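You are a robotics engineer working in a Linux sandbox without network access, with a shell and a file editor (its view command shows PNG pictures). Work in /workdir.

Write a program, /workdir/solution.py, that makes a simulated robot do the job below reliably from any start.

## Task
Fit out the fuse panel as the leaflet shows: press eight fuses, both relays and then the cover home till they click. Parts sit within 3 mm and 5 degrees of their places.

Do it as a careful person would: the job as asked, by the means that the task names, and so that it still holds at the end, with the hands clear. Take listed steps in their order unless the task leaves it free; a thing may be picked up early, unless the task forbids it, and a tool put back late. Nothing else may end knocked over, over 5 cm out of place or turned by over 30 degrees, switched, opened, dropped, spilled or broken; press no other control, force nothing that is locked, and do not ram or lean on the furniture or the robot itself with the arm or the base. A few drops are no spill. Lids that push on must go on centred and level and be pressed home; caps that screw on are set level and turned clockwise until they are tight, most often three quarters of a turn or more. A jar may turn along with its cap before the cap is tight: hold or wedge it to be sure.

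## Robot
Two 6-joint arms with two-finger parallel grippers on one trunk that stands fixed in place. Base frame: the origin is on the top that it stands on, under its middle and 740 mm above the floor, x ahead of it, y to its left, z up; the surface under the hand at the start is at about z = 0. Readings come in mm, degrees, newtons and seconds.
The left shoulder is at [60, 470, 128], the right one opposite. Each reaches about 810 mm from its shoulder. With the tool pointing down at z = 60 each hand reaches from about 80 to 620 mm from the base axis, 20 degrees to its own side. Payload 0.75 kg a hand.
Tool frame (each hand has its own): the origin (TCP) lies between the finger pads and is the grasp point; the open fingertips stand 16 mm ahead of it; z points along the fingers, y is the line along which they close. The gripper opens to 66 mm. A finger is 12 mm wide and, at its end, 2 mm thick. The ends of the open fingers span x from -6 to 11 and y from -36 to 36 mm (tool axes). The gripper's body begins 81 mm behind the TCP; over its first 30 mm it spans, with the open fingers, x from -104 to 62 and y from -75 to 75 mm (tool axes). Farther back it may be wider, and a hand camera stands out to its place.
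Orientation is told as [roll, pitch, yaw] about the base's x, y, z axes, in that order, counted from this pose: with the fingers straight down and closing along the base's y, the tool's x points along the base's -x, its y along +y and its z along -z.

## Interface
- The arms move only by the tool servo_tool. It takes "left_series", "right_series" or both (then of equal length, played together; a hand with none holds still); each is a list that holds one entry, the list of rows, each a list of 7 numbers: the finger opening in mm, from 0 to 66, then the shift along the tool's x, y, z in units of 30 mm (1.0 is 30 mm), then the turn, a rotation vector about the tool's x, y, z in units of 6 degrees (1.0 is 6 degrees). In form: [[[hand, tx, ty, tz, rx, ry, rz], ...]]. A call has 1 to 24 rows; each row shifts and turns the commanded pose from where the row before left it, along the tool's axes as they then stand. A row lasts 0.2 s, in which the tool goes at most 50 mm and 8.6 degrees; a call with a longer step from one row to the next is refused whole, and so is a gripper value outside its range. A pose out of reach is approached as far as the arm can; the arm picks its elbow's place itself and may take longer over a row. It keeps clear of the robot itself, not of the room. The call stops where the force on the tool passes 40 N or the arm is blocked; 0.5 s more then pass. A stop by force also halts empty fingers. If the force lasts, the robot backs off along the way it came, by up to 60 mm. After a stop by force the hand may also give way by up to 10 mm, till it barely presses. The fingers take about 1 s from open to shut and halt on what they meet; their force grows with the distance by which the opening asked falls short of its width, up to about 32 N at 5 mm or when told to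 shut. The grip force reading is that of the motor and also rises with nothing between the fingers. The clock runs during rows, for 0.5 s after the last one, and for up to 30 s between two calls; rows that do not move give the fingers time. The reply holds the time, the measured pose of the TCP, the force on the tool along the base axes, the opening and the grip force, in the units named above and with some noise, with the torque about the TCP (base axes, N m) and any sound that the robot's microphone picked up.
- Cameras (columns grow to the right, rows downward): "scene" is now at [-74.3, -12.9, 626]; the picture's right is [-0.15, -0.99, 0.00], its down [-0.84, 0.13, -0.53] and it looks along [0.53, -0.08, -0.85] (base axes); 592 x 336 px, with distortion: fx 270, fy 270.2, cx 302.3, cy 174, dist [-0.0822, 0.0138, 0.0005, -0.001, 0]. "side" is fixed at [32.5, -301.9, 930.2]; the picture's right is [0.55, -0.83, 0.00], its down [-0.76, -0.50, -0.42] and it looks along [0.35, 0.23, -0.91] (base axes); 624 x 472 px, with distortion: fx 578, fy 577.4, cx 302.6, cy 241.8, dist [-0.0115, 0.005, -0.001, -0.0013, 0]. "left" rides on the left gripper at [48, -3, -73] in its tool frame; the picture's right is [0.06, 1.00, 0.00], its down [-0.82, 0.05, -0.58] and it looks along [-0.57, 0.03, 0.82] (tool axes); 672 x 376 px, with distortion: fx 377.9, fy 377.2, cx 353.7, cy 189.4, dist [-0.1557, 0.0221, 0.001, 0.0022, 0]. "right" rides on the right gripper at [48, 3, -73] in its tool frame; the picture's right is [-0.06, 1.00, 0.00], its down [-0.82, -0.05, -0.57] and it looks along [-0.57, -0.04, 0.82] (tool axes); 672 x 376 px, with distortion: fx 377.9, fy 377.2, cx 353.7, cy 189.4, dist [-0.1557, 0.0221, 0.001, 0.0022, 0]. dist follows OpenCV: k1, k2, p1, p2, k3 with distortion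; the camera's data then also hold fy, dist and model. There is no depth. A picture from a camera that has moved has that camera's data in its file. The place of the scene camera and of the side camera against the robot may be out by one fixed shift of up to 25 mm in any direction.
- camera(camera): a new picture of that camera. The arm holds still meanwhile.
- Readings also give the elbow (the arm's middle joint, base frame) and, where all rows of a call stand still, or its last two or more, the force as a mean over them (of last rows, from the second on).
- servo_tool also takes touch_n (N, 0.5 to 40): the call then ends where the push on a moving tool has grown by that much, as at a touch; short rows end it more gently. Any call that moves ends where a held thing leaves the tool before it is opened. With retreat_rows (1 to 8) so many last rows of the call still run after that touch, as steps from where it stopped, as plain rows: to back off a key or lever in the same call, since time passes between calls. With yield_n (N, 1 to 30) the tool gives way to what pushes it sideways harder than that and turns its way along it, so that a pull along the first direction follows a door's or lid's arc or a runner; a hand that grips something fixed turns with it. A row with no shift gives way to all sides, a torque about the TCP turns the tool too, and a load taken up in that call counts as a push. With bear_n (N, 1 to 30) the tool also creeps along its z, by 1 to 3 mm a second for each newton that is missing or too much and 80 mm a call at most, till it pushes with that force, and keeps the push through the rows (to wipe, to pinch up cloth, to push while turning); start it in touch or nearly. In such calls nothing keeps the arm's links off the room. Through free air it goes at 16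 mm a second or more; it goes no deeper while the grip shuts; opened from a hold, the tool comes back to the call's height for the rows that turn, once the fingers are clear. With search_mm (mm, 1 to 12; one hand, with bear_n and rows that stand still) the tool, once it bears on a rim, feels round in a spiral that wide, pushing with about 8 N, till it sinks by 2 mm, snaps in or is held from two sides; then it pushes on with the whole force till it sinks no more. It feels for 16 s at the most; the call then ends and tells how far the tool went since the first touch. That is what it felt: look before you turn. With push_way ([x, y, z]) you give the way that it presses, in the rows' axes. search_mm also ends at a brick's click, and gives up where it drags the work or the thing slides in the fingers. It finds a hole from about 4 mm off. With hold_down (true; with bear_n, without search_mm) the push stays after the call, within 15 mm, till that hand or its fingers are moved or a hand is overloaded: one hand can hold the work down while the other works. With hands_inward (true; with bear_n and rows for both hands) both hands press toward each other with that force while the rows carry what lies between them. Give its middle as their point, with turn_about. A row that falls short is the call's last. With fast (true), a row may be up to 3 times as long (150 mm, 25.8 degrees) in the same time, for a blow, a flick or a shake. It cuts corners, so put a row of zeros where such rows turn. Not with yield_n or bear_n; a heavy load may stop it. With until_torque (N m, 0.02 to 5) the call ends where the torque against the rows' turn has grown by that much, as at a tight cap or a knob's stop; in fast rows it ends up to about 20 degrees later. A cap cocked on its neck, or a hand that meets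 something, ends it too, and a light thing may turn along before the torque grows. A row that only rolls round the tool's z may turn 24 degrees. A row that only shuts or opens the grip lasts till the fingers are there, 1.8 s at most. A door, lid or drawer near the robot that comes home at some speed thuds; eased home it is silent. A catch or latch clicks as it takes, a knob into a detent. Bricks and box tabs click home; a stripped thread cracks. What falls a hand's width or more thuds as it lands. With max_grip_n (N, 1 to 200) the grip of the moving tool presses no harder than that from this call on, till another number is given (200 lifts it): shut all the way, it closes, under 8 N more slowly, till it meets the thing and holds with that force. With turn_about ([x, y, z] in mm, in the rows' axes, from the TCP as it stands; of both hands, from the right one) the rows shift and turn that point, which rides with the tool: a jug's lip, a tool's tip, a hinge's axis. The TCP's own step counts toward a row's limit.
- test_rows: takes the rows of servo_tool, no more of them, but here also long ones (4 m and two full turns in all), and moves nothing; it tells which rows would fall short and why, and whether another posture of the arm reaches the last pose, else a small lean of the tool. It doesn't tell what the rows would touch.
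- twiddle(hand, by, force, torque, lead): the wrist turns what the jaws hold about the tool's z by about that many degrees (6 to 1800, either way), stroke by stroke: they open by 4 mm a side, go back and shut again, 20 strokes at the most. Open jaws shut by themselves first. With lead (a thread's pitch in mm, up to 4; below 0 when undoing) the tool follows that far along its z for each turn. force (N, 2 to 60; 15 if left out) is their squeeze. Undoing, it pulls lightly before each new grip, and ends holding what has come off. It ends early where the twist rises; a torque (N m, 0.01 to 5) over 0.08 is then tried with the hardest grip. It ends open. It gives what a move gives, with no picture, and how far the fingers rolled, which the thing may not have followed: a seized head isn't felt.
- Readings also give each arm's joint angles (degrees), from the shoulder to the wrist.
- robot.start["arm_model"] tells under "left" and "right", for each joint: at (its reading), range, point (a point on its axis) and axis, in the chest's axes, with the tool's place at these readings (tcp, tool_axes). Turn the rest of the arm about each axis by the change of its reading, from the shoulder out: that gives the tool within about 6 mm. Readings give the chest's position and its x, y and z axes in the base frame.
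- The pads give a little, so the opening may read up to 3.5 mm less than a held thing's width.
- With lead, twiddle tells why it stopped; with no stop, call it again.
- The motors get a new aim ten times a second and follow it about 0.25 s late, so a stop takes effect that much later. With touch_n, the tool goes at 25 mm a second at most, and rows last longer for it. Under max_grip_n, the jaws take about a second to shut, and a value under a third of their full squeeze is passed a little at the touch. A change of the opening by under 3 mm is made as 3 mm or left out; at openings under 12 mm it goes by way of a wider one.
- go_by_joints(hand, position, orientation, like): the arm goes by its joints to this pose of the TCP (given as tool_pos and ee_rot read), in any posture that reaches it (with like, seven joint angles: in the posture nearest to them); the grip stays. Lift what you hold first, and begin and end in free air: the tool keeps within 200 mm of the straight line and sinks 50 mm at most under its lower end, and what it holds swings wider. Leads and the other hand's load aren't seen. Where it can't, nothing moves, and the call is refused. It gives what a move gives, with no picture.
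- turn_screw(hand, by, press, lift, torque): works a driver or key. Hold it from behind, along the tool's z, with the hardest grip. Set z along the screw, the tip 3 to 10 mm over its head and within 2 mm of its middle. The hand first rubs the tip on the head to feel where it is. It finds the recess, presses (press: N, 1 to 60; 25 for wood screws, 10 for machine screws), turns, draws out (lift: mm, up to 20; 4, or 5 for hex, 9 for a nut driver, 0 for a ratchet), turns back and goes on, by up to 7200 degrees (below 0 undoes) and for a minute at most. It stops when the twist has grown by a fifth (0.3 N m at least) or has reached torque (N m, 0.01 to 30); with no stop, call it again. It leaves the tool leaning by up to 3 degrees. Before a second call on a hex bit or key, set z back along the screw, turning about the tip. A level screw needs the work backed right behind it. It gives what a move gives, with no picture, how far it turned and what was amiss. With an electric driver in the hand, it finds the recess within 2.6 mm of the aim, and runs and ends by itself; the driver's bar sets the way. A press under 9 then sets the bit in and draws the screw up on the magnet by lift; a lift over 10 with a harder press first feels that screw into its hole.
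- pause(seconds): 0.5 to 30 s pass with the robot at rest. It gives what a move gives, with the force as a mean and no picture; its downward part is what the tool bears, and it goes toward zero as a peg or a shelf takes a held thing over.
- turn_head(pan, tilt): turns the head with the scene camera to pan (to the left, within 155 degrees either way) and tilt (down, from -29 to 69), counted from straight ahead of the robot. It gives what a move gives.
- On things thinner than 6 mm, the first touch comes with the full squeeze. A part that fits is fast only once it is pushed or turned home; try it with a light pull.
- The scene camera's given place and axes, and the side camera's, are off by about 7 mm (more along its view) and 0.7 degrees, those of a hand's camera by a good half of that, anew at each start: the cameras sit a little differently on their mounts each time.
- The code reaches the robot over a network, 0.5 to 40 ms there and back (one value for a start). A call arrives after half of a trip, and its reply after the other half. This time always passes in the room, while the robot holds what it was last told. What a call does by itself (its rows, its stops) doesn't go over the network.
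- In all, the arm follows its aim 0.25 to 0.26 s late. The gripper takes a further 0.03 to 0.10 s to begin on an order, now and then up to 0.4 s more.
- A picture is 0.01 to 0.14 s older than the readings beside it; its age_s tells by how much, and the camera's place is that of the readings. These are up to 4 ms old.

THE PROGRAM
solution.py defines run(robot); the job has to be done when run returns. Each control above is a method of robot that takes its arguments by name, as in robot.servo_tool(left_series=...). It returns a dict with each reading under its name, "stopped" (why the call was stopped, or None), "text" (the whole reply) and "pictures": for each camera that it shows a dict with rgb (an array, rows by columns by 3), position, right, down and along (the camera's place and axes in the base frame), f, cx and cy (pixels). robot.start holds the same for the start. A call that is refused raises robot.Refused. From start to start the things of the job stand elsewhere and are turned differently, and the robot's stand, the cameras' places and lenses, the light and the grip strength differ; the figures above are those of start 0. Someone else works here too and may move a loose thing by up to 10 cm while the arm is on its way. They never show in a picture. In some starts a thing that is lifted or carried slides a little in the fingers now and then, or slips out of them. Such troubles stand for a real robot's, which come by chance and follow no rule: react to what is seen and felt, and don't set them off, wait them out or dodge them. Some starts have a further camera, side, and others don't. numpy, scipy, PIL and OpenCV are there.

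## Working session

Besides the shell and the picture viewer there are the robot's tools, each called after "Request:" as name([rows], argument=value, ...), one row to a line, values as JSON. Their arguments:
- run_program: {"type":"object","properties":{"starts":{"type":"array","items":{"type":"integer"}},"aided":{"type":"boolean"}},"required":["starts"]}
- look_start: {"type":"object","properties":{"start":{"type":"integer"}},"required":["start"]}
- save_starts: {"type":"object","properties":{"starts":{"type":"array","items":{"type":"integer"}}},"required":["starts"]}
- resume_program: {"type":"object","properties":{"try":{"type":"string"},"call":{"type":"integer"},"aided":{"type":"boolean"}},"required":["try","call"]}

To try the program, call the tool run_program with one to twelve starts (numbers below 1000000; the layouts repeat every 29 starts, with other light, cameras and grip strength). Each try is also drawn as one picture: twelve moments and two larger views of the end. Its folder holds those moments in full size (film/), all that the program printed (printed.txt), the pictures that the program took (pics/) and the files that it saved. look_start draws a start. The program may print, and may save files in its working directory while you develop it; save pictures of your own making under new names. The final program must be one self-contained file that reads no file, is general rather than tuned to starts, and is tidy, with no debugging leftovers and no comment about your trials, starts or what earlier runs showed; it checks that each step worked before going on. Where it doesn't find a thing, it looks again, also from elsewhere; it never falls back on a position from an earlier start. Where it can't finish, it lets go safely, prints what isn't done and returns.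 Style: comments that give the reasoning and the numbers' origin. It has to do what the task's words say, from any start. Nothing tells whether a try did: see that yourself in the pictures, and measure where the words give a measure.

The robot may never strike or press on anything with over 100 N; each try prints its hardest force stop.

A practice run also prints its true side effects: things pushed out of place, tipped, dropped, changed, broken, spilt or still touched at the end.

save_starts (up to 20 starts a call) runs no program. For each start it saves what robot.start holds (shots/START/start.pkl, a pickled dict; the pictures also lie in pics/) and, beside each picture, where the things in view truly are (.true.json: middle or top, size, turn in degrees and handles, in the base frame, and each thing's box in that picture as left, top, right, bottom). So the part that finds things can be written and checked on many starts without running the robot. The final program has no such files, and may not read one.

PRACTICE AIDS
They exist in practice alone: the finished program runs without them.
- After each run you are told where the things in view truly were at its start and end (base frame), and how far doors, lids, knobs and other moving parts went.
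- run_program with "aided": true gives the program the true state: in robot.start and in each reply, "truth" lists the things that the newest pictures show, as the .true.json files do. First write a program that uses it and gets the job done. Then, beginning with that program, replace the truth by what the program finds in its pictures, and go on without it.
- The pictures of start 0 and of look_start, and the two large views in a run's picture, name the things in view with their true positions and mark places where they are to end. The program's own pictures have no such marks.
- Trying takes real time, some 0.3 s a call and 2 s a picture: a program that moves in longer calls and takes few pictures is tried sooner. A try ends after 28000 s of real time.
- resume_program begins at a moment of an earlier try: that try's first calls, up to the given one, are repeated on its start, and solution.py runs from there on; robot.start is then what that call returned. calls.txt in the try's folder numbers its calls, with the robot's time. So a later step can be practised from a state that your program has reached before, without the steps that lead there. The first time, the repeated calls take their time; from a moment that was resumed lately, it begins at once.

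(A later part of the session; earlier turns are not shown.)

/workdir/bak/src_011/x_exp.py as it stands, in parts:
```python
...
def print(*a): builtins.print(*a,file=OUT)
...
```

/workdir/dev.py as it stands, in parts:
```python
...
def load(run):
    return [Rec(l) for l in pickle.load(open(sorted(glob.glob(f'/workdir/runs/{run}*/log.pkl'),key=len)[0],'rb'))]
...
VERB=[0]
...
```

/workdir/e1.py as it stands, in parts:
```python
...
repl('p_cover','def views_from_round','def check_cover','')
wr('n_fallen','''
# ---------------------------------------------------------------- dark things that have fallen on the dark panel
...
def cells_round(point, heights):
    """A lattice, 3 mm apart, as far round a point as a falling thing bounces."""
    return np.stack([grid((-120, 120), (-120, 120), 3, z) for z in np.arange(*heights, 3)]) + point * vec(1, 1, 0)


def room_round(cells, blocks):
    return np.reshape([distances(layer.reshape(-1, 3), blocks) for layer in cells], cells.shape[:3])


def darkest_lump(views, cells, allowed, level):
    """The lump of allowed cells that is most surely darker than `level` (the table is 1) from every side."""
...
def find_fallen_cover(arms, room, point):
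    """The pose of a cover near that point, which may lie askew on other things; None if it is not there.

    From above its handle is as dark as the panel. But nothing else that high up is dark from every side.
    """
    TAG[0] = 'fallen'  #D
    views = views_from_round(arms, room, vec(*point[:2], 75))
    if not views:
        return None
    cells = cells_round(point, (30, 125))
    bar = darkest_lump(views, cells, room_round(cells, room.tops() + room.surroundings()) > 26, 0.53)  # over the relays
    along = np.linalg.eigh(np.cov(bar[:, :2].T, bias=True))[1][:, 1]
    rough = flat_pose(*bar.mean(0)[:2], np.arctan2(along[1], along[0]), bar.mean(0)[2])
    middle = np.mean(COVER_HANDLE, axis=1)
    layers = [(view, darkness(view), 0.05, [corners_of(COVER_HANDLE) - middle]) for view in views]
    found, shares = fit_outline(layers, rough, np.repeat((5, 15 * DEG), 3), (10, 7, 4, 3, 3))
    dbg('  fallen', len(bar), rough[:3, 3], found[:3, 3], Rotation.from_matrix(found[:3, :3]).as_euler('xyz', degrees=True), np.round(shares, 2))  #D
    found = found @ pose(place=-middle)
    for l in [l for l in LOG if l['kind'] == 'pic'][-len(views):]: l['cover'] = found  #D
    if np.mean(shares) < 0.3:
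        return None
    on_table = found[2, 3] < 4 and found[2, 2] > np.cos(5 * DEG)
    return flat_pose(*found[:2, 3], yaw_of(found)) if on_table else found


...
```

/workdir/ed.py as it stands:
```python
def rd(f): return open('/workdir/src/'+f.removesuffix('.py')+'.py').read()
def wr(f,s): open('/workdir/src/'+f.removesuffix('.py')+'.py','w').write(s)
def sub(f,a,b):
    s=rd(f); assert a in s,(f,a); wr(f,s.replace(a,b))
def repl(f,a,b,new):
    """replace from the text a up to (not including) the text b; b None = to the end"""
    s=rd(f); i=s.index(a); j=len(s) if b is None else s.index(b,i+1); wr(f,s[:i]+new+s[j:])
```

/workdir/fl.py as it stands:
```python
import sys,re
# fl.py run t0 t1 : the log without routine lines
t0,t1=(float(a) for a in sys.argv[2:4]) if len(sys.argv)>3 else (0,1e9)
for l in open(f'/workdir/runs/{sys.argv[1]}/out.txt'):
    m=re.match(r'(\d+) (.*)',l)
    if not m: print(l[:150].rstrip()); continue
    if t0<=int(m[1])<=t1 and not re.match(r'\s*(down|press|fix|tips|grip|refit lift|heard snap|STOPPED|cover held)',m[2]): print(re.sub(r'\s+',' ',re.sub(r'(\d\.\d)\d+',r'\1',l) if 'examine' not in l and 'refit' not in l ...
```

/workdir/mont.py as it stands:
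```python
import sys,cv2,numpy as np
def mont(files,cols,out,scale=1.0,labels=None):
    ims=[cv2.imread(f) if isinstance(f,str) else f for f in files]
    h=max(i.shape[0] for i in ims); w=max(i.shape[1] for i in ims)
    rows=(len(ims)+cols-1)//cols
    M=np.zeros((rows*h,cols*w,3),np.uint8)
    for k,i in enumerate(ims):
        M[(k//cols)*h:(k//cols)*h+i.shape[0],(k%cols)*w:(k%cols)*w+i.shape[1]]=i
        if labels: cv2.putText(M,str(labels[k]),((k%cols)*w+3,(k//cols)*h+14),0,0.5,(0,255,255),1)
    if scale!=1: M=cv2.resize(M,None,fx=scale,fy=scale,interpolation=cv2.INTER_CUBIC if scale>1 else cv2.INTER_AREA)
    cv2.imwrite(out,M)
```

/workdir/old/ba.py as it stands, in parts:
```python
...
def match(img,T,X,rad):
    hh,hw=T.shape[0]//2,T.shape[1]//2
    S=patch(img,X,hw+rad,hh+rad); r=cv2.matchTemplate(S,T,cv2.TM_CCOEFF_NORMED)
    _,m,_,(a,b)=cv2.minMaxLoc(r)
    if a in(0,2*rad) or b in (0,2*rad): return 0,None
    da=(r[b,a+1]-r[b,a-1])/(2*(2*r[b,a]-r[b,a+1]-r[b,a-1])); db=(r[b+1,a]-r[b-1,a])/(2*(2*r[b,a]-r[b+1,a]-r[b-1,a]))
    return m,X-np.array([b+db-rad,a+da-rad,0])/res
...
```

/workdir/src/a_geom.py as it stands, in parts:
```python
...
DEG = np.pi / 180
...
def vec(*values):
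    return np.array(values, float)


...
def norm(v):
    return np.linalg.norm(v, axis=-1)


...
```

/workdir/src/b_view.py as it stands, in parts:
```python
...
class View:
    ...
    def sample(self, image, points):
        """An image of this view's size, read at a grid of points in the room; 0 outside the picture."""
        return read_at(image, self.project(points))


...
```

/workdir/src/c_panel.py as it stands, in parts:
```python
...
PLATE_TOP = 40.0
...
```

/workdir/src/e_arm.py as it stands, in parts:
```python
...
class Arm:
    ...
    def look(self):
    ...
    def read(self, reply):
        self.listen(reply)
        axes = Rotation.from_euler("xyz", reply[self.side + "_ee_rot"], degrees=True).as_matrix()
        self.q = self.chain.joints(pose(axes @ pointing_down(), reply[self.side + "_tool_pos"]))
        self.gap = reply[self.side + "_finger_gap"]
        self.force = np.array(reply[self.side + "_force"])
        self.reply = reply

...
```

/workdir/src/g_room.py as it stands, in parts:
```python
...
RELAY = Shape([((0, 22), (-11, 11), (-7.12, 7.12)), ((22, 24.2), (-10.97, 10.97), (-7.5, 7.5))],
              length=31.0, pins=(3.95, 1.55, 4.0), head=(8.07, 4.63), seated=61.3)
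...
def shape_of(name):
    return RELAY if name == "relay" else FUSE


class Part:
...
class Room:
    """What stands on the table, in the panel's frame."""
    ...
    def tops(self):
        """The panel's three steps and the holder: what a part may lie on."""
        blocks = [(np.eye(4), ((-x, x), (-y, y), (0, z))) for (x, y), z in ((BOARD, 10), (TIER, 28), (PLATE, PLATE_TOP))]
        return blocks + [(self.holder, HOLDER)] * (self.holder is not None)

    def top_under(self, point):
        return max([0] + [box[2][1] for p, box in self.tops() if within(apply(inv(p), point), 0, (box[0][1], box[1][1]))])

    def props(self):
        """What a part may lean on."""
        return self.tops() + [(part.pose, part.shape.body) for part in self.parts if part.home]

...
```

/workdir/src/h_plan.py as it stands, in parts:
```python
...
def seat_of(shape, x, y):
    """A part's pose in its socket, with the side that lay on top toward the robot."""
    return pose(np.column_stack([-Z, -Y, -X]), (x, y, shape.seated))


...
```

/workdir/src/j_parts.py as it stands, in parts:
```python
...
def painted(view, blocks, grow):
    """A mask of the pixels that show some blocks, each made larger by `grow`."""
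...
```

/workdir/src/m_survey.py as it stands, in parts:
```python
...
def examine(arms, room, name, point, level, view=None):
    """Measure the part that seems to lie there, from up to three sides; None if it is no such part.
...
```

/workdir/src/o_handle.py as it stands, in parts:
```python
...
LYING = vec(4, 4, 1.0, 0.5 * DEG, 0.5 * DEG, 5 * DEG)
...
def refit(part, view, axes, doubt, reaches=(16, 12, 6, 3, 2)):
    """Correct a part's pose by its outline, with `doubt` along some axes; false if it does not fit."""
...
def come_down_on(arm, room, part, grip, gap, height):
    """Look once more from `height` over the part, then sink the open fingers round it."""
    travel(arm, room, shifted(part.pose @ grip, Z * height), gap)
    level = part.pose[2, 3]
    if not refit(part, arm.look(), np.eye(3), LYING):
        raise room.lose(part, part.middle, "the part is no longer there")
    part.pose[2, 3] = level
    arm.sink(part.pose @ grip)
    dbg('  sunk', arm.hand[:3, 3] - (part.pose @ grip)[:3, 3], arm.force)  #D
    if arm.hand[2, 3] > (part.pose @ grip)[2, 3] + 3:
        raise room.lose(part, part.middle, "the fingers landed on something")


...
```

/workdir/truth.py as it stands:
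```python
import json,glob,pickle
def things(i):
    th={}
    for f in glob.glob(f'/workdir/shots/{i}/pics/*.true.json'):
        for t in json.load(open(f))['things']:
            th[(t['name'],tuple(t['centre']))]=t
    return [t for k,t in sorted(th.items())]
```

```bash
cd /workdir; python3 fl.py 022_start3 0 10000 | grep -n -E "DROP|lump|RESULT|SETBACK" | head -40; cat src/x_log.py src/x_drop.py src/x_m2.py
```

```text
35:399 DROP ('green', 30.0, -27.0) [8.3 -43.3 98.6] 
36:402 SETBACK test drop 
55:516 RESULT green 30.0 -27 
67:579 RESULT blue -17.0 -27 
79:658 RESULT brown -17.0 72 
90:729 DROP ('relay', 30.0, -68.0) [12.0 -82.4 110.5] 
91:732 SETBACK test drop 
94:779 lump 0.8 [13.9 -74.4 55. ] 
114:906 DROP ('relay', 30.0, -68.0) [8.7 -62.4 121.6] 
115:909 SETBACK test drop 
118:954 lump 0.8 [10.7 -55.3 55. ] 
133:1029 DROP ('relay', 30.0, -68.0) [8.7 -68.0 120.7] 
134:1032 SETBACK test drop 
137:1076 lump 0.7 [-0.4 -32.0 52. ] 
154:1172 RESULT relay 30.0 -68 
164:1229 DROP ('relay', -17.0, -68.0) [-24.9 -78.1 123.3] 
165:1232 SETBACK test drop 
170:1286 lump 0.5 [37.0 -48.2 49. ] 
178:1517 SETBACK no relay is to be seen 
180:1566 lump 0.5 [37.0 -48.2 49. ] 
186:1800 SETBACK no relay is to be seen 
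188:1848 lump 0.5 [31.0 -48.2 49. ] 
194:2066 SETBACK no relay is to be seen 
196:2114 lump 0.5 [31.0 -48.2 49. ] 
204:2342 SETBACK no relay is to be seen 
206:2391 lump 0.5 [37.0 -48.2 49. ] 
211:2622 SETBACK no relay is to be seen 
213:2670 lump 0.5 [37.0 -48.2 49. ] 
219:2888 SETBACK no relay is to be seen 
221:2936 lump 0.5 [37.0 -48.2 49. ] 
227:3155 SETBACK no relay is to be seen 

import pickle,time,builtins
LOG=[]; TAG=['']; OUT=open('out.txt','w',buffering=1); NOW=[0]
np.set_printoptions(precision=2,suppress=True,linewidth=200)
def dbg(*a): builtins.print('%.0f'%NOW[0],*a,file=OUT)
_read,_look,_learn,_tips=Arm.read,Arm.look,Arm.learn,Arm.find_tips
def rd(R,r):
    _read(R,r); NOW[0]=r['time_s']
    if r.get('heard'): dbg('heard',r['heard'])
    if r.get('stopped'): dbg('STOPPED',r['stopped'][:80])
    if hasattr(R,'trim'): LOG.append(dict(kind='mv',side=R.side,tag=TAG[0],q=R.q,aim=R.aim,hand=R.hand,aimed=R.hand_at(R.aim),F=R.force,gap=R.gap,t=r['time_s']))
def lk(R):
    v=_look(R); d={k:x for k,x in v.__dict__.items() if k in('focal','middle','dist','given','pose')}
    d['grey']=R.grey; d['rgb']=cv2.imencode('.png',v.rgb.astype(np.uint8))[1]; d['clear']=cv2.imencode('.png',v.clear.astype(np.uint8))[1]
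    LOG.append(dict(kind='pic',side=R.side,tag=TAG[0],view=d,q=R.q,hand=R.hand,tips=R.tips,gap=R.gap,t=NOW[0])); return v
def ln(R,v):
    d=difference(R.hand,v.pose@R.tips); _learn(R,v)
    [l for l in LOG if l['kind']=='pic'][-1]['fitted']=v.pose
def tp(R,v):
    ok=_tips(R,v); dbg('tips',ok,(R.mount@R.tips)[:3,3],'res',np.abs([difference(R.hand_at(q),s)/np.repeat((1,DEG),3) for q,s in R.sightings]).max(0),R.model[6:12]/DEG); return ok
Arm.read,Arm.look,Arm.learn,Arm.find_tips=rd,lk,ln,tp
def note(**k): [l for l in LOG if l['kind']=='pic'][-1].update(k)
def snap(arm):
    a={k:v for k,v in arm.__dict__.items() if k not in('robot','room','reply','brightest','chain','held')}; a['chain']=dict(arm.chain.__dict__); room=arm.room
    a['held']='cover' if arm.held is COVER else None if arm.held is None else room.parts.index(arm.held)
    r={k:v for k,v in room.__dict__.items() if k!='parts'}; r['parts']=[(p.name,p.pose,p.home) for p in room.parts]
    return pickle.loads(pickle.dumps((a,r)))
_travel=travel
def travel(arm,room,goal,gap=None):
    s=snap(arm)
    try: _travel(arm,room,goal,gap)
    except Setback as e:
        if 'no free' in str(e): LOG.append(dict(kind='noway',t=NOW[0],snap=s,goal=goal))
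        raise
_run=run
def run(robot):
    try: _run(robot)
    except Exception:
        import traceback; dbg(traceback.format_exc()); raise
    finally: pickle.dump(LOG,open('log.pkl','wb')); dbg('END cpu',round(time.process_time()))

# test hook: let go of the held thing near the panel now and then
RNG=[None]; DROPS={}
def drop(arm,room,name,where):
    DROPS[name]=DROPS.get(name,0)+1
    travel(arm,room,where); arm.rest()
    dbg('DROP',name,(arm.hand@arm.in_hand)[:3,3])
    arm.rest(1,arm.gap+14); arm.rest(3); arm.shift(Z*20)
    raise Setback('test drop')
_fit_on,_insert,_run2=fit_on,insert,run
def fit_on(arm,room,seat):
    r=RNG[0]
    if DROPS.get('cover',0)<NCOVER:
        drop(arm,room,'cover',shifted(pose(rot(Z*r.uniform(-.3,.3)))@seat@inv(arm.in_hand),vec(r.uniform(-50,15),r.uniform(-40,70),r.uniform(42,70))))
    _fit_on(arm,room,seat)
def insert(arm,room,part,seat):
    r=RNG[0]; key=(part.name,*seat[:2,3].tolist())
    if DROPS.get(key,0)<NPART(part.name):
        drop(arm,room,key,shifted(seat@inv(arm.in_hand),vec(r.uniform(-25,5),r.uniform(-15,15),r.uniform(35,70))))
    _insert(arm,room,part,seat)
def run(robot):
    RNG[0]=np.random.default_rng(int(abs(robot.start['left_tool_pos'][0]*1000+robot.start['right_tool_pos'][1]*77)))
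    _run2(robot)
NCOVER=0; NPART=lambda n:3 if n=='relay' else 1 if n=='green' else 0
def fill(self,name,x,y):
    if name=='relay' or y<0 or name=='brown': _fill(self,name,x,y)
_fill,Job.fill=Job.fill,fill
```

View /workdir/v/a.png

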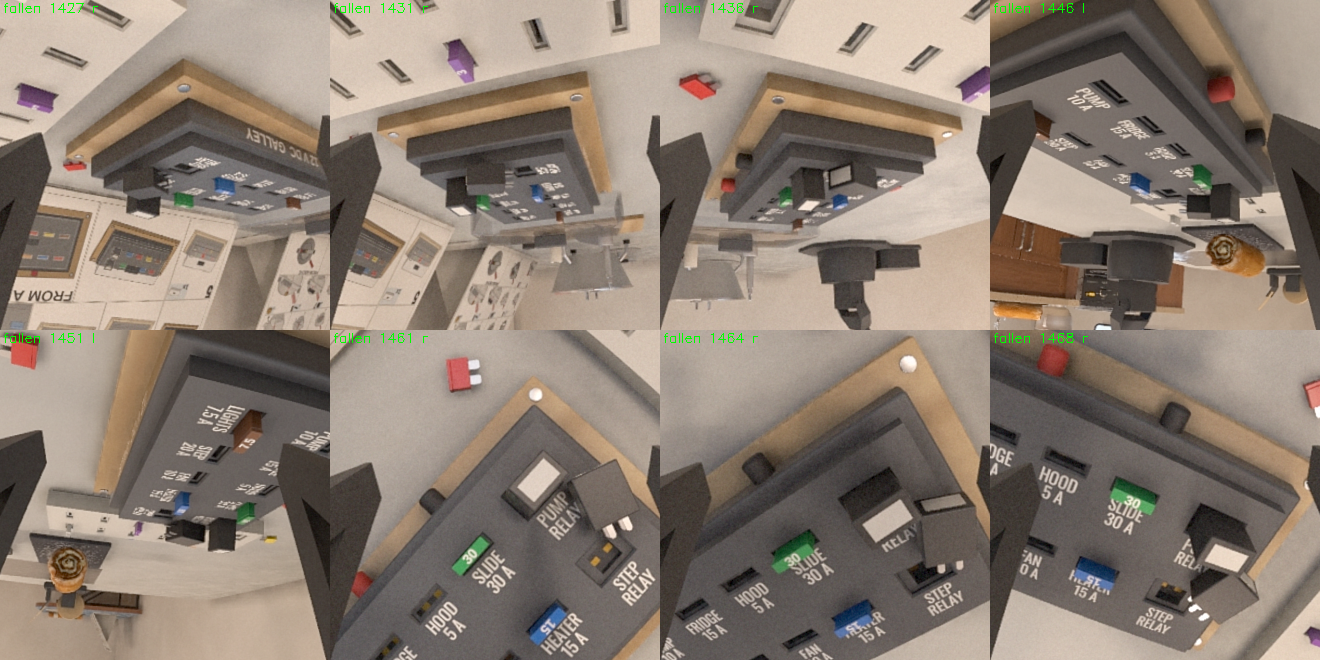

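```bash
cd /workdir; cat > t_fr.py <<'EOF'
from dev import *
import re
VERB[0]=0
def events(run):
    L=load(run); out=[]; cur=[]
    for l in L:
        if l['kind']=='pic':
            if l['tag']=='fallen': cur.append(l)
            elif cur: out.append(cur); cur=[]
    return out
for run in ('022_start3','022_start6','022_start22'):
    txt=open(sorted(glob.glob(f'runs/{run}*/out.txt'),key=len)[0]).read().splitlines()
    for ev in events(run)[:6]:
        t=ev[0]['t']; room=Room(np.eye(4))
        for s in txt:
            m=re.match(r'(\d+) RESULT (\w+) (\S+) (\S+)',s)
            if m and float(m[1])<t:
                p=Part(m[2],seat_of(shape_of(m[2]),float(m[3]),float(m[4]))); p.home=True; room.parts.append(p)
        ex=[s for s in txt if 'examine relay' in s and ev[0]['t']<float(s.split()[0])<=ev[-1]['t']+1]
        views=[l['v'] for l in ev[:5]]
        cells=cells_round(vec(0,-60,0),(22,70))
        over=[(p,(x,y,(z[1]+4,z[1]+25))) for p,(x,y,z) in room.tops()[2:]]
        allowed=(room_round(cells,over)<2)&(room_round(cells,room.props())>4)
        for v in views: v.clear=v.clear*~painted(v,[(p.pose,p.shape.body) for p in room.parts if p.home and p.name=='relay'],2)
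        res=[]
        for level in (0.27,):
            al=allowed.copy()
            for k in range(3):
                sheet=np.vstack(cells)
                dark = sum(view.sample(np.clip(2.5 - 2 * view.tone.mean(2) / level, 0, 1) * view.clear, sheet) for view in views)
                seen = sum(view.sample(view.clear, sheet) for view in views)
                score = ndimage.gaussian_filter((dark / (seen + 1)).reshape(al.shape) * al, 1)
                c=darkest_lump(views,cells,al,level).mean(0); res.append((round(score.max(),2),c.round().tolist()))
                al&=norm(cells-c)>20
        print(run,round(t),res,ex[-1][:70] if ex else '')
EOF
python3 t_fr.py
```

```text
022_start3 754 [(np.float32(0.8), [12.0, -77.0, 55.0]), (np.float32(0.41), [5.0, -53.0, 52.0]), (np.float32(0.38), [40.0, -48.0, 49.0])] 796   examine relay 3 False [ 18.7  -80.7   54.14] [0.91 0.   0.42] 0.
022_start3 930 [(np.float32(0.81), [9.0, -60.0, 55.0]), (np.float32(0.44), [-2.0, -84.0, 54.0]), (np.float32(0.44), [20.0, -37.0, 54.0])] 971   examine relay 3 False [  9.4  -63.12  58.9 ] [-1.  0.  0.] 0.59 
022_start3 1052 [(np.float32(0.75), [-2.0, -36.0, 51.0]), (np.float32(0.52), [-1.0, -61.0, 51.0]), (np.float32(0.51), [-5.0, -10.0, 50.0])] 1094   examine relay 3 False [ -0.05 -38.28  51.  ] [ 0. -1.  0.] 0.56
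022_start3 1262 [(np.float32(0.46), [-44.0, -34.0, 48.0]), (np.float32(0.29), [-42.0, -59.0, 51.0]), (np.float32(0.25), [-13.0, -71.0, 57.0])] 1304   examine relay 3 False [ 37.4  -42.62  47.5 ] [0. 0. 1.] 0.34 -0
022_start3 1541 [(np.float32(0.46), [-43.0, -34.0, 48.0]), (np.float32(0.28), [-41.0, -59.0, 52.0]), (np.float32(0.24), [-12.0, -70.0, 57.0])] 1583   examine relay 3 False [ 37.9  -40.97  47.5 ] [0. 0. 1.] 0.34 -0
022_start3 1823 [(np.float32(0.47), [-44.0, -33.0, 48.0]), (np.float32(0.29), [-42.0, -59.0, 51.0]), (np.float32(0.24), [-13.0, -70.0, 56.0])] 1866   examine relay 3 False [ 41.06 -42.18  52.4 ] [-0.47  0.    0.88
022_start6 770 [(np.float32(0.25), [8.0, 8.0, 57.0]), (np.float32(0.2), [37.0, -50.0, 49.0]), (np.float32(0.19), [13.0, -19.0, 58.0])] 808   examine relay 2 False [19.23 11.05 47.5 ] [0. 0. 1.] 0.3 -0.32
022_start6 969 [(np.float32(0.48), [19.0, -58.0, 48.0]), (np.float32(0.31), [-1.0, -73.0, 52.0]), (np.float32(0.3), [8.0, 8.0, 58.0])] 1011   examine relay 3 False [ 19.13 -50.94  47.5 ] [0. 0. 1.] 0.42 1.
022_start6 1084 [(np.float32(0.81), [13.0, -67.0, 55.0]), (np.float32(0.42), [6.0, -44.0, 52.0]), (np.float32(0.36), [41.0, -45.0, 50.0])] 1123   examine relay 2 False [ 19.56 -68.84  54.14] [0.91 0.   0.42] 0
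022_start6 1427 [(np.float32(0.46), [5.0, -78.0, 50.0]), (np.float32(0.32), [3.0, -52.0, 52.0]), (np.float32(0.23), [7.0, 8.0, 57.0])] 1468   examine relay 3 False [ 25.44 -44.32  47.5 ] [0. 0. 1.] 0.33 -0
022_start6 1675 [(np.float32(0.44), [5.0, -76.0, 50.0]), (np.float32(0.31), [3.0, -51.0, 52.0]), (np.float32(0.24), [7.0, 8.0, 57.0])] 1716   examine relay 3 False [ 29.03 -47.11  47.5 ] [0. 0. 1.] 0.33 -0
022_start6 1922 [(np.float32(0.47), [4.0, -77.0, 50.0]), (np.float32(0.35), [7.0, -52.0, 53.0]), (np.float32(0.24), [7.0, 9.0, 58.0])] 1963   examine relay 3 False [ 24.64 -44.24  47.5 ] [0. 0. 1.] 0.31 -0
022_start22 684 [(np.float32(0.79), [10.0, -78.0, 55.0]), (np.float32(0.34), [-6.0, -57.0, 56.0]), (np.float32(0.34), [41.0, -45.0, 49.0])] 729   examine relay 3 False [ 10.57 -81.77  58.9 ] [-1.  0.  0.] 0.54 
022_start22 818 [(np.float32(0.54), [0.0, -50.0, 48.0]), (np.float32(0.28), [2.0, -24.0, 47.0]), (np.float32(0.24), [28.0, -8.0, 60.0])] 863   examine relay 3 False [ -0.47 -40.69  47.5 ] [0. 0. 1.] 0.47 0.3
022_start22 898 [(np.float32(0.48), [2.0, -48.0, 49.0]), (np.float32(0.25), [11.0, -26.0, 51.0]), (np.float32(0.24), [25.0, -62.0, 53.0])] 940   examine relay 3 False [ -0.96 -40.07  47.5 ] [0. 0. 1.] 0.49 0.3
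022_start22 1018 [(np.float32(0.44), [-36.0, -29.0, 48.0]), (np.float32(0.23), [-3.0, -66.0, 55.0]), (np.float32(0.22), [-4.0, 5.0, 60.0])] 1063   examine relay 3 False [-35.75 -36.21  50.24] [ 0.   -0.28  0.96
022_start22 1203 [(np.float32(0.55), [-9.0, -75.0, 48.0]), (np.float32(0.34), [3.0, -50.0, 51.0]), (np.float32(0.23), [41.0, -46.0, 48.0])] 1248   examine relay 3 False [ -5.18 -72.09  47.5 ] [0. 0. 1.] 0.51 3.
022_start22 1318 [(np.float32(0.76), [-41.0, -76.0, 55.0]), (np.float32(0.32), [-49.0, -53.0, 57.0]), (np.float32(0.3), [-1.0, -41.0, 49.0])] 1363   examine relay 3 False [-40.82 -78.21  58.9 ] [-1.  0.  0.] 0.57
```

```bash
cd /workdir; python3 - <<'EOF'
from ed import *
sub('n_fallen','''    if not views:
        return None
    middle = darkest_lump(views, cells, allowed, 0.27).mean(0)
    return examine(arms, room, "relay", middle, room.top_under(middle * vec(0.9, 0.95, 1)))
''','''    for view in views:  # a seated relay is just as black
        view.clear *= ~painted(view, [(part.pose, part.shape.body) for part in room.parts if part.home], 2)
    for _ in range(2 if views else 0):
        middle = darkest_lump(views, cells, allowed, 0.27).mean(0)
        found = examine(arms, room, "relay", middle, room.top_under(middle * vec(0.9, 0.95, 1)))
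        if found and all(norm(found.middle - part.middle) > 10 for part in room.parts):
            return found
        allowed &= norm(cells - middle) > 12
    return None
''')
EOF
grep -l "no free way" runs/0*/out.txt; ls runs | tail -30; python3 fl.py 022_start22 0 10000 | sed -n '60,200p' | grep -v -E "sunk|gap" | cut -c1-130
```

```text
runs/021_start22/out.txt
runs/021_start6/out.txt
018_start18
018_start19
018_start21
018_start22
018_start25
018_start27
018_start28
018_start8
019_start1
019_start15
019_start16
019_start17
019_start19
019_start21
019_start22
019_start25
019_start4
019_start5
019_start6
019_start9
020_start1
020_start25
020_start5
020_start6
021_start1
021_start22
021_start6
022_start22
022_start3
022_start6
510 take blue [-189.5 -149.9 2.4] right 45 
517 refit take [0.9] [-0.89 -0.61 -0.47 -0.73 -0.32 -0.13] 
535 head 1.0 [-0.03 0.01] 
545 head 1.0 [-0.49 0.28] 
545 RESULT blue -17.0 -27 
568 refit pick [0.91] [-0.49 -1.93 -0.91 0.02 -0.09 0.71] 
585 examine brown 1 False [5.87 146.41 6.05] [1. 0. 0.] 0.37 0.0 
592 examine brown 2 True [11.09 148.77 2.46] [0. 0. 1.] 0.53 0.52 
592 take brown [11.0 148.7 2.4] left 48 
598 refit take [0.84] [-2.17 -0.49 -0.73 0.02 -0. -0.06] 
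622 head 0.88 [0.09 -0.07] 
632 head 0.79 [-0.07 0.25] 
632 RESULT brown -17.0 72 
632 take relay [55.6 -352.8 7.5 ] right 45 
647 refit take [0.97 1. ] [1.17 -1.73 1.27 -0.07 -0.26 -2.5 ] 
660 DROP ('relay', 30.0, -68.0) [9.4 -81.9 126.4] 
663 SETBACK test drop 
672 head 0.39 [-0.57 -3.26] 
677 search [10.0 -84.2 123.1] 130 2 
711 lump 0.7 [10.0 -75.2 55. ] 
721 examine relay 1 False [11.15 -84.37 51. ] [0. 1. 0.] 0.59 -0.0 
725 examine relay 2 False [11.58 -83.85 51. ] [0. 1. 0.] 0.53 -0.02 
729 examine relay 3 False [10.57 -81.77 58.9 ] [-1. 0. 0.] 0.54 -0.25 
742 refit pick [0.55 1. ] [-1.05 0.95 1.51 0.15 -0.1 0.28] 
759 examine relay 1 False [-191.63 -77.87 18.9 ] [-1. 0. 0.] 0.05 0.0 
768 examine relay 2 True [-191.85 -77.06 7.5 ] [0. 0. 1.] 0.33 0.1 
773 examine relay 3 True [-192.22 -77.41 7.5 ] [0. 0. 1.] 0.47 0.14 
773 take relay [-192.2 -77.4 7.5 ] right 45 
779 refit take [0.99 1. ] [-1.66 -0.71 -0.63 -0.43 -0.16 1.16] 
792 DROP ('relay', 30.0, -68.0) [32.3 -82.3 100.9] 
794 SETBACK test drop 
803 head 0.36 [-0.99 -3.4 ] 
812 search [31.3 -83.3 98.9] 130 3 
844 lump 0.5 [1.3 -53.3 49. ] 
855 examine relay 1 False [1.13 -43.95 52.3 ] [0.47 0. 0.88] 0.32 0.23 
859 examine relay 2 False [-0.81 -40.87 47.5 ] [0. 0. 1.] 0.38 -0.0 
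863 examine relay 3 False [-0.47 -40.69 47.5 ] [0. 0. 1.] 0.47 0.34 
875 refit pick [0.3] [1.6 -1.7 2.94 0.2 -0.12 -1.81] 
875 SETBACK is no longer there 
891 search [-0.4 -40.6 47.5 ] 130 4 
923 lump 0.4 [5.5 -49.6 49. ] 
933 examine relay 1 False [-1.54 -40.15 50.24] [0. -0.28 0.96] 0.34 0.48 
936 examine relay 2 False [-1.09 -40.3 50.24] [-0. 0.28 0.96] 0.44 0.48 
940 examine relay 3 False [-0.96 -40.07 47.5 ] [0. 0. 1.] 0.49 0.36 
955 refit pick [0.4] [1.79 -1.74 3.54 0.05 -0.33 -1.97] 
973 examine relay 1 True [-189.69 -72.21 7.5 ] [0. 0. 1.] 0.67 0.16 
973 take relay [-189.6 -72.2 7.5 ] right 45 
978 refit take [0.99 1. ] [-0.53 -0.94 -0.48 -0.42 -0.12 0.41] 
991 DROP ('relay', 30.0, -68.0) [29.2 -81.6 97.7] 
994 SETBACK test drop 
1003 head 0.29 [-0.58 3.36] 
1011 search [26.2 -84.3 95.5] 130 3 
1044 lump 0.4 [-30.7 -30.3 49. ] 
1054 examine relay 1 False [-34.14 -36.14 47.5 ] [0. 0. 1.] 0.4 0.02 
1058 examine relay 2 False [-34.41 -35.84 50.24] [0. -0.28 0.96] 0.5 0.49 
1063 examine relay 3 False [-35.75 -36.21 50.24] [0. -0.28 0.96] 0.48 0.52 
1074 refit pick [0.45] [-2.37 -3.58 2.53 0.18 0.6 -9.04] 
1090 examine relay 1 True [-193.13 -67.01 7.5 ] [0. 0. 1.] 0.75 0.1 
1096 examine relay 2 True [-193.38 -65.45 7.5 ] [0. 0. 1.] 0.73 0.34 
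1096 take relay [-193.3 -65.4 7.5 ] right 45 
1102 refit take [0.99 1. ] [-0.15 -2.02 -0.64 -0.44 -0.28 0.75] 
1126 head 1.0 [0. 0.02] 
1136 head 1.0 [0.57 -0.7 ] 
1136 RESULT relay 30.0 -68 
1148 refit pick [0.97] [0.22 -1.83 1.74 -0.15 -0.25 0.63] 
1164 examine relay 1 True [-150.78 -29.46 7.5 ] [0. 0. 1.] 0.69 0.28 
1164 take relay [-150.7 -29.4 7.5 ] right 45 
1168 refit take [0.99 1. ] [0.26 -0.9 -0.44 -0.43 -0.21 0.38] 
1180 DROP ('relay', -17.0, -68.0) [-24.9 -73.9 110.9] 
1183 SETBACK test drop 
1192 head 0.23 [2.33 1.27] 
1198 search [-27.3 -77.1 109.8 ] 130 2 
1230 lump 0.5 [-9.3 -80.1 49. ] 
1240 examine relay 1 False [-3.99 -71.96 47.5 ] [0. 0. 1.] 0.4 1.15 
1244 examine relay 2 False [-5.16 -71.75 47.5 ] [0. 0. 1.] 0.46 2.76 
1248 examine relay 3 False [-5.18 -72.09 47.5 ] [0. 0. 1.] 0.51 3.23 
1260 refit pick [0.4] [-1.42 2.59 1.84 -0.19 -0.15 5.18] 
1276 examine relay 1 True [-149.42 -30.38 7.5 ] [0. 0. 1.] 0.69 0.21 
1276 take relay [-149.4 -30.3 7.5 ] right 45 
1280 refit take [0.99 1. ] [-0.07 -1.04 -0.35 -0.37 -0.17 0.75] 
1292 DROP ('relay', -17.0, -68.0) [-41.7 -79.0 99.4] 
1295 SETBACK test drop 
1304 head 0.39 [-0.85 -2.92] 
1313 search [-42.0 -83.6 97.9] 130 3 
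1345 lump 0.7 [-42.0 -71.6 55. ] 
1355 examine relay 1 False [-40.55 -78.13 58.9 ] [-1. 0. 0.] 0.64 0.0 
1359 examine relay 2 False [-40.74 -78.08 58.9 ] [-1. 0. 0.] 0.59 -0.03 
1363 examine relay 3 False [-40.82 -78.21 58.9 ] [-1. 0. 0.] 0.57 -0.01 
1376 refit pick [0.5 1. ] [-0.6 0.53 1.31 -0.51 -0.17 -2.35] 
1394 examine relay 1 False [-151.45 -36.87 18.9 ] [-1. 0. 0.] 0.05 0.0 
1403 examine relay 2 False [-145.6 -32.52 7.5 ] [0. 0. 1.] 0.2 -0.01 
1403 SETBACK is not where it was left 
1415 search [-151.1 -28.3 7.5 ] 130 3 
1419 examine relay 1 True [-144.64 -38.55 7.5 ] [0. 0. 1.] 0.71 0.0 
1425 examine relay 2 True [-144.82 -38.61 7.5 ] [0. 0. 1.] 0.78 0.06 
1430 examine relay 3 True [-145.13 -38.18 7.5 ] [0. 0. 1.] 0.77 0.36 
1430 take relay [-145.1 -38.1 7.5 ] right 45 
1437 refit take [0.99 1. ] [-0.52 -1.33 -0.27 -0.45 -0.25 -1.61] 
1449 DROP ('relay', -17.0, -68.0) [-33.0 -77.5 93.9] 
1452 SETBACK test drop 
1461 head 0.39 [-0.66 -2.3 ] 
```

```bash
cd /workdir; python3 - <<'EOF'
from ed import *
sub('o_handle','''    if not refit(part, arm.look(), np.eye(3), LYING):
''','''    blends_in = part.shape is RELAY and part.middle[2] > PLATE_TOP  # on the plate; there the model is good enough
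    if not (blends_in or refit(part, arm.look(), np.eye(3), LYING)):
''')
EOF
for r in 021_start22 021_start6; do echo == $r; grep -n -B8 -A6 "no free way" runs/$r/out.txt | cut -c1-150; done; cat mv.py
```

```text
== 021_start22
413-1542   examine brown 2 True [ 10.64 150.11   2.46] [0. 0. 1.] 0.51 0.46
414-1542 take brown [ 10.64 150.11   2.46] left 48
415-1548   refit take [0.89] [-3.36 -1.49 -0.15  0.04  0.06  0.35]
416-1556   sunk [-0.14 -0.36  0.53] [-5.1  5.7  9.3]
417-1557   gap 17.9
418-1558   refit lift [0.43] [-0.55  0.   -0.9  -0.34 -0.03  0.7 ]
419-1558   refit lift [0.44] [-0.14 -0.4   0.23  0.49 -1.71 -0.71]
420-1558   grip [4.18 0.   2.43] [4.56 0.39 2.05]
421:1558 SETBACK no free way for the arm
422-1574   examine brown 1 True [109.84   8.51   2.46] [0. 0. 1.] 0.44 0.01
423-1587   examine brown 2 True [111.22  12.26   2.46] [0. 0. 1.] 0.59 0.76
424-1587 fetch brown [111.22  12.26   2.46] right gap 31.1 lean 15 -> [-10.   150.     2.99]
425-1602   refit pick [1.] [ 1.01 -1.08 -0.19 -0.27 -0.07 -0.73]
426-1606   sunk [0.25 0.03 0.44] [4.7 2.9 7.9]
427-1608   gap 17.9
== 021_start6
129-739   refit pick [1.] [-0.6   0.25 -1.35 -0.04 -0.08  0.53]
130-742   sunk [ 0.65 -0.13 -1.13] [ 2.4 -7.6 -1.2]
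131-743   gap 4.0
132-752   examine orange 1 True [-191.21  151.75    6.05] [1. 0. 0.] 0.87 0.17
133-752 fetch orange [-191.21  151.75    6.05] right gap 20.8 lean -30 -> [-188.84 -129.69    8.56]
134-777   refit pick [0.95] [ 4.08  1.39  0.4   0.45 -1.32  0.21]
135-782   sunk [ 1.4   0.66 -0.91] [ 5.4 14.8 -0.2]
136-782   gap 4.0
137:782 SETBACK no free way for the arm
138-796   examine orange 1 True [-111.42   -4.56    9.55] [0. 1. 0.] 0.76 0.0
139-800   examine orange 2 True [-111.31   -4.71    9.55] [0. 1. 0.] 0.74 0.0
140-805   examine orange 3 False [-111.31   -4.71    9.55] [0. 1. 0.] 0.75 0.13
141-807 fetch orange [-111.31   -4.71    9.55] right gap 30.8 lean 0 -> [-234.2    12.72    5.37]
142-821   refit pick [1.] [-1.38  0.01  2.48  0.02 -1.29  0.15]
143-824   sunk [-0.02 -0.2  -1.85] [ 3.5  7.9 -0.4]
from dev import *
t0,t1=float(sys.argv[2]),float(sys.argv[3])
for l in load(sys.argv[1]):
    if l['kind']=='mv' and t0<=l['t']<=t1: print('%.1f'%l['t'],l['side'][0],l['hand'][:3,3].round(1),'aim-hand',(l['aimed'][:3,3]-l['hand'][:3,3]).round(1),'F',l['F'],'z',l['hand'][:3,2],l['gap'])
```

```bash
cd /workdir; cat > t_nw.py <<'EOF'
from dev import *
run,t=sys.argv[1],float(sys.argv[2])
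L=load(run); T=[l for l in L if l['kind']=='truth']; print(len(T), set(l['kind'] for l in L))
for l in L:
    if l['kind']=='mv' and t-20<l['t']<t+8: print(round(l['t'],1),l['side'],l['hand'][:3,3].round(),l['hand'][:3,2],(l['q']/DEG).round())
EOF
python3 t_nw.py 021_start22 1558 | tail -22;  python3 t_nw.py 021_start6 782 | tail -22; ls runs/021_start22; cat t_plan.py | head -40
```

```text
1541.2 left [ 25. 143.  77.] [ 0.49 -0.28 -0.83] [-57.  14. 106.  29.  33. 138.]
1541.9 left [ 25. 143.  76.] [ 0.49 -0.28 -0.83] [-57.  14. 106.  29.  33. 138.]
1543.0 left [ 23. 144.  99.] [ 0.47 -0.26 -0.84] [-57.  13. 102.  25.  38. 143.]
1548.4 left [ 10. 152.  23.] [-0.64 -0.36 -0.67] [-34.  48.  65. -41.  93. 128.]
1549.4 left [  8. 150.   9.] [-0.64 -0.36 -0.67] [-35.  49.  65. -41.  92. 130.]
1550.1 left [  8. 149.   7.] [-0.64 -0.36 -0.67] [-35.  49.  66. -41.  91. 130.]
1550.8 left [  9. 149.   5.] [-0.64 -0.38 -0.67] [-34.  49.  66. -42.  91. 130.]
1551.6 left [  9. 149.   5.] [-0.64 -0.38 -0.67] [-34.  49.  66. -42.  91. 130.]
1552.3 left [  9. 149.   5.] [-0.64 -0.37 -0.67] [-34.  49.  66. -41.  91. 130.]
1553.0 left [  9. 149.   5.] [-0.64 -0.37 -0.67] [-34.  49.  66. -41.  91. 130.]
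1553.8 left [  9. 149.   5.] [-0.64 -0.37 -0.67] [-35.  49.  66. -41.  91. 130.]
1554.5 left [  9. 149.   5.] [-0.64 -0.37 -0.68] [-35.  49.  66. -41.  91. 130.]
1555.3 left [  9. 149.   5.] [-0.64 -0.37 -0.68] [-35.  49.  66. -41.  91. 130.]
1556.0 left [  9. 149.   5.] [-0.64 -0.37 -0.68] [-35.  49.  66. -41.  91. 130.]
1557.1 left [ 10. 149.   5.] [-0.64 -0.37 -0.68] [-34.  49.  66. -41.  91. 130.]
1558.5 left [  8. 152.  34.] [-0.65 -0.36 -0.67] [-34.  47.  65. -41.  94. 127.]
1559.4 right [ -68. -407.  250.] [-0.02  0.03 -1.  ] [ -0. -24. 106.   0.  98.  -0.]
1560.1 right [ -68. -407.  250.] [-0.02  0.03 -1.  ] [ -0. -24. 106.   0.  98.  -0.]
1560.8 left [  8. 151.  35.] [-0.65 -0.36 -0.67] [-34.  47.  65. -41.  94. 127.]
1561.8 left [  9. 152.  76.] [-0.65 -0.36 -0.67] [-34.  44.  62. -41.  99. 123.]
1562.6 left [  8. 152.  73.] [-0.65 -0.35 -0.67] [-34.  44.  62. -41.  99. 123.]
1563.7 left [  8. 153. 114.] [-0.67 -0.34 -0.66] [-34.  43.  56. -42. 105. 117.]
0 {'pic', 'mv'}
767.8 left [-53. 405. 215.] [ 0.05 -0.04 -1.  ] [-18. -20. 109.   2.  89.  40.]
769.9 left [-74. 475. 245.] [ 0.01 -0.05 -1.  ] [ -0. -23. 106.   0.  98.   0.]
775.9 right [-195.  151.  120.] [-0.33  0.35 -0.88] [ 73.  47.  39.  27.  77. -59.]
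777.4 right [-192.  150.   44.] [-0.34  0.36 -0.87] [ 72.  48.  52.  29.  65. -67.]
778.8 right [-185.  152.   14.] [-0.32  0.38 -0.87] [ 72.  50.  55.  30.  60. -70.]
779.5 right [-187.  153.    7.] [-0.32  0.37 -0.87] [ 72.  50.  55.  30.  59. -70.]
780.2 right [-188.  153.    3.] [-0.32  0.37 -0.87] [ 72.  50.  56.  30.  59. -70.]
780.9 right [-185.  155.    5.] [-0.32  0.37 -0.87] [ 72.  51.  54.  30.  59. -70.]
781.6 right [-186.  154.    3.] [-0.32  0.38 -0.87] [ 72.  50.  56.  30.  58. -70.]
782.5 right [-187.  153.    3.] [-0.32  0.38 -0.87] [ 72.  50.  56.  30.  58. -71.]
783.5 right [-187.  153.    3.] [-0.32  0.38 -0.87] [ 72.  50.  56.  30.  58. -70.]
784.4 right [-190.  151.   30.] [-0.33  0.36 -0.87] [ 72.  49.  53.  29.  63. -67.]
785.1 right [-189.  150.   25.] [-0.32  0.35 -0.88] [ 72.  49.  53.  29.  63. -67.]
786.7 right [-191.  149.  107.] [-0.34  0.32 -0.88] [ 72.  49.  38.  27.  79. -59.]
calls.txt
film
film.png
log.pkl
out.txt
pics
printed.txt
solution.py
from dev import *
import truth
class Stub:
    def __init__(s,i): s.start=start(i)
    def go_by_joints(s,**k): return s.start
PY={0:-10,3:-10,6:-10,7:-110,11:-110,25:-110,27:-110,13:-160}
def world(i):
    py=PY.get(i%29,-60); panel=flat_pose(355,py,0); room=Room(panel); room.leaflet=flat_pose(177,0,0); toW=inv(panel); rb=Stub(i)
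    for t in truth.things(i):
        c=apply(toW,t['centre']); n=t['name'].split()[0]
        if n in KINDS:
            p=Part(n,None); p.pose=pose(rot(Z*(t['yaw']+90)*DEG)@rot(Y*(t['tilt']-90)*DEG),c)@pose(place=(-p.shape.whole[0,1]/2,0,0)); p.t=t
            if t['tilt']==90: p.pose[2,3]=p.shape.half[2]
            if all(norm(p.middle-o.middle)>3 for o in room.parts): room.parts.append(p)
        if t['name']=='fuse holder': room.holder=flat_pose(*c[:2],(t['yaw']+90)*DEG)
        if n=='clear': room.cover=flat_pose(*c[:2],t['yaw']*DEG)
        if n=='leaflet' and abs(c[1])<200: room.leaflet=flat_pose(*c[:2],(t['yaw']+90)*DEG)@pose(place=(-96.5,0,0))
    return [Arm(rb,s,room) for s in('right','left')],room
if __name__=='__main__':
  from itertools import islice
  for i in map(int,sys.argv[1:]) if len(sys.argv)>1 else range(29):
    arms,room=world(i); out=[]; t0=time.time()
    for n,x,y in SOCKETS:
        sh=shape_of(n); seat=seat_of(sh,x,y); ways=fittings(arms,sh,seat); parts=[p for p in room.parts if p.name==n and not p.home]
        if not parts: out.append('-'); continue
        if not ways: out.append('NOWAY'); continue
        done=None
        for p in parts:
            for a,g in ways:
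                if not done and lies_ready(a,room,p,g): done=p; out.append(a.side[0].upper())
        for a,g in ways:
            for p in parts:
                if done: break
                goals=list(islice(stagings(a,room,p,g),40)); pl=plan_fetch(nearest_first(arms,p.middle),room,p,goals)
                if pl:
                    done=p; k=[j for j,o in enumerate(fetch_grips(p)) if np.allclose(o[0],pl[1]) and o[1]==pl[2]][0]; out.append(pl[0].side[0]+a.side[0].upper()+('%d'%k if k>5 else '')+('' if g[2,0]>-0.72 else '*'))
        if not done: done=parts[0]; out.append('FAIL(%s %s %s)'%(n,done.middle.round(),done.t['tilt']))
        done.pose=seat; done.home=True
    c=plan_cover(arms[::-1],room,room.cover,COVER_SEATS)
    print(i,' '.join(out),c and (c[0].side,round(np.arcsin(c[1][2,0])/DEG)),'%.0fs'%(time.time()-t0),flush=True)
```

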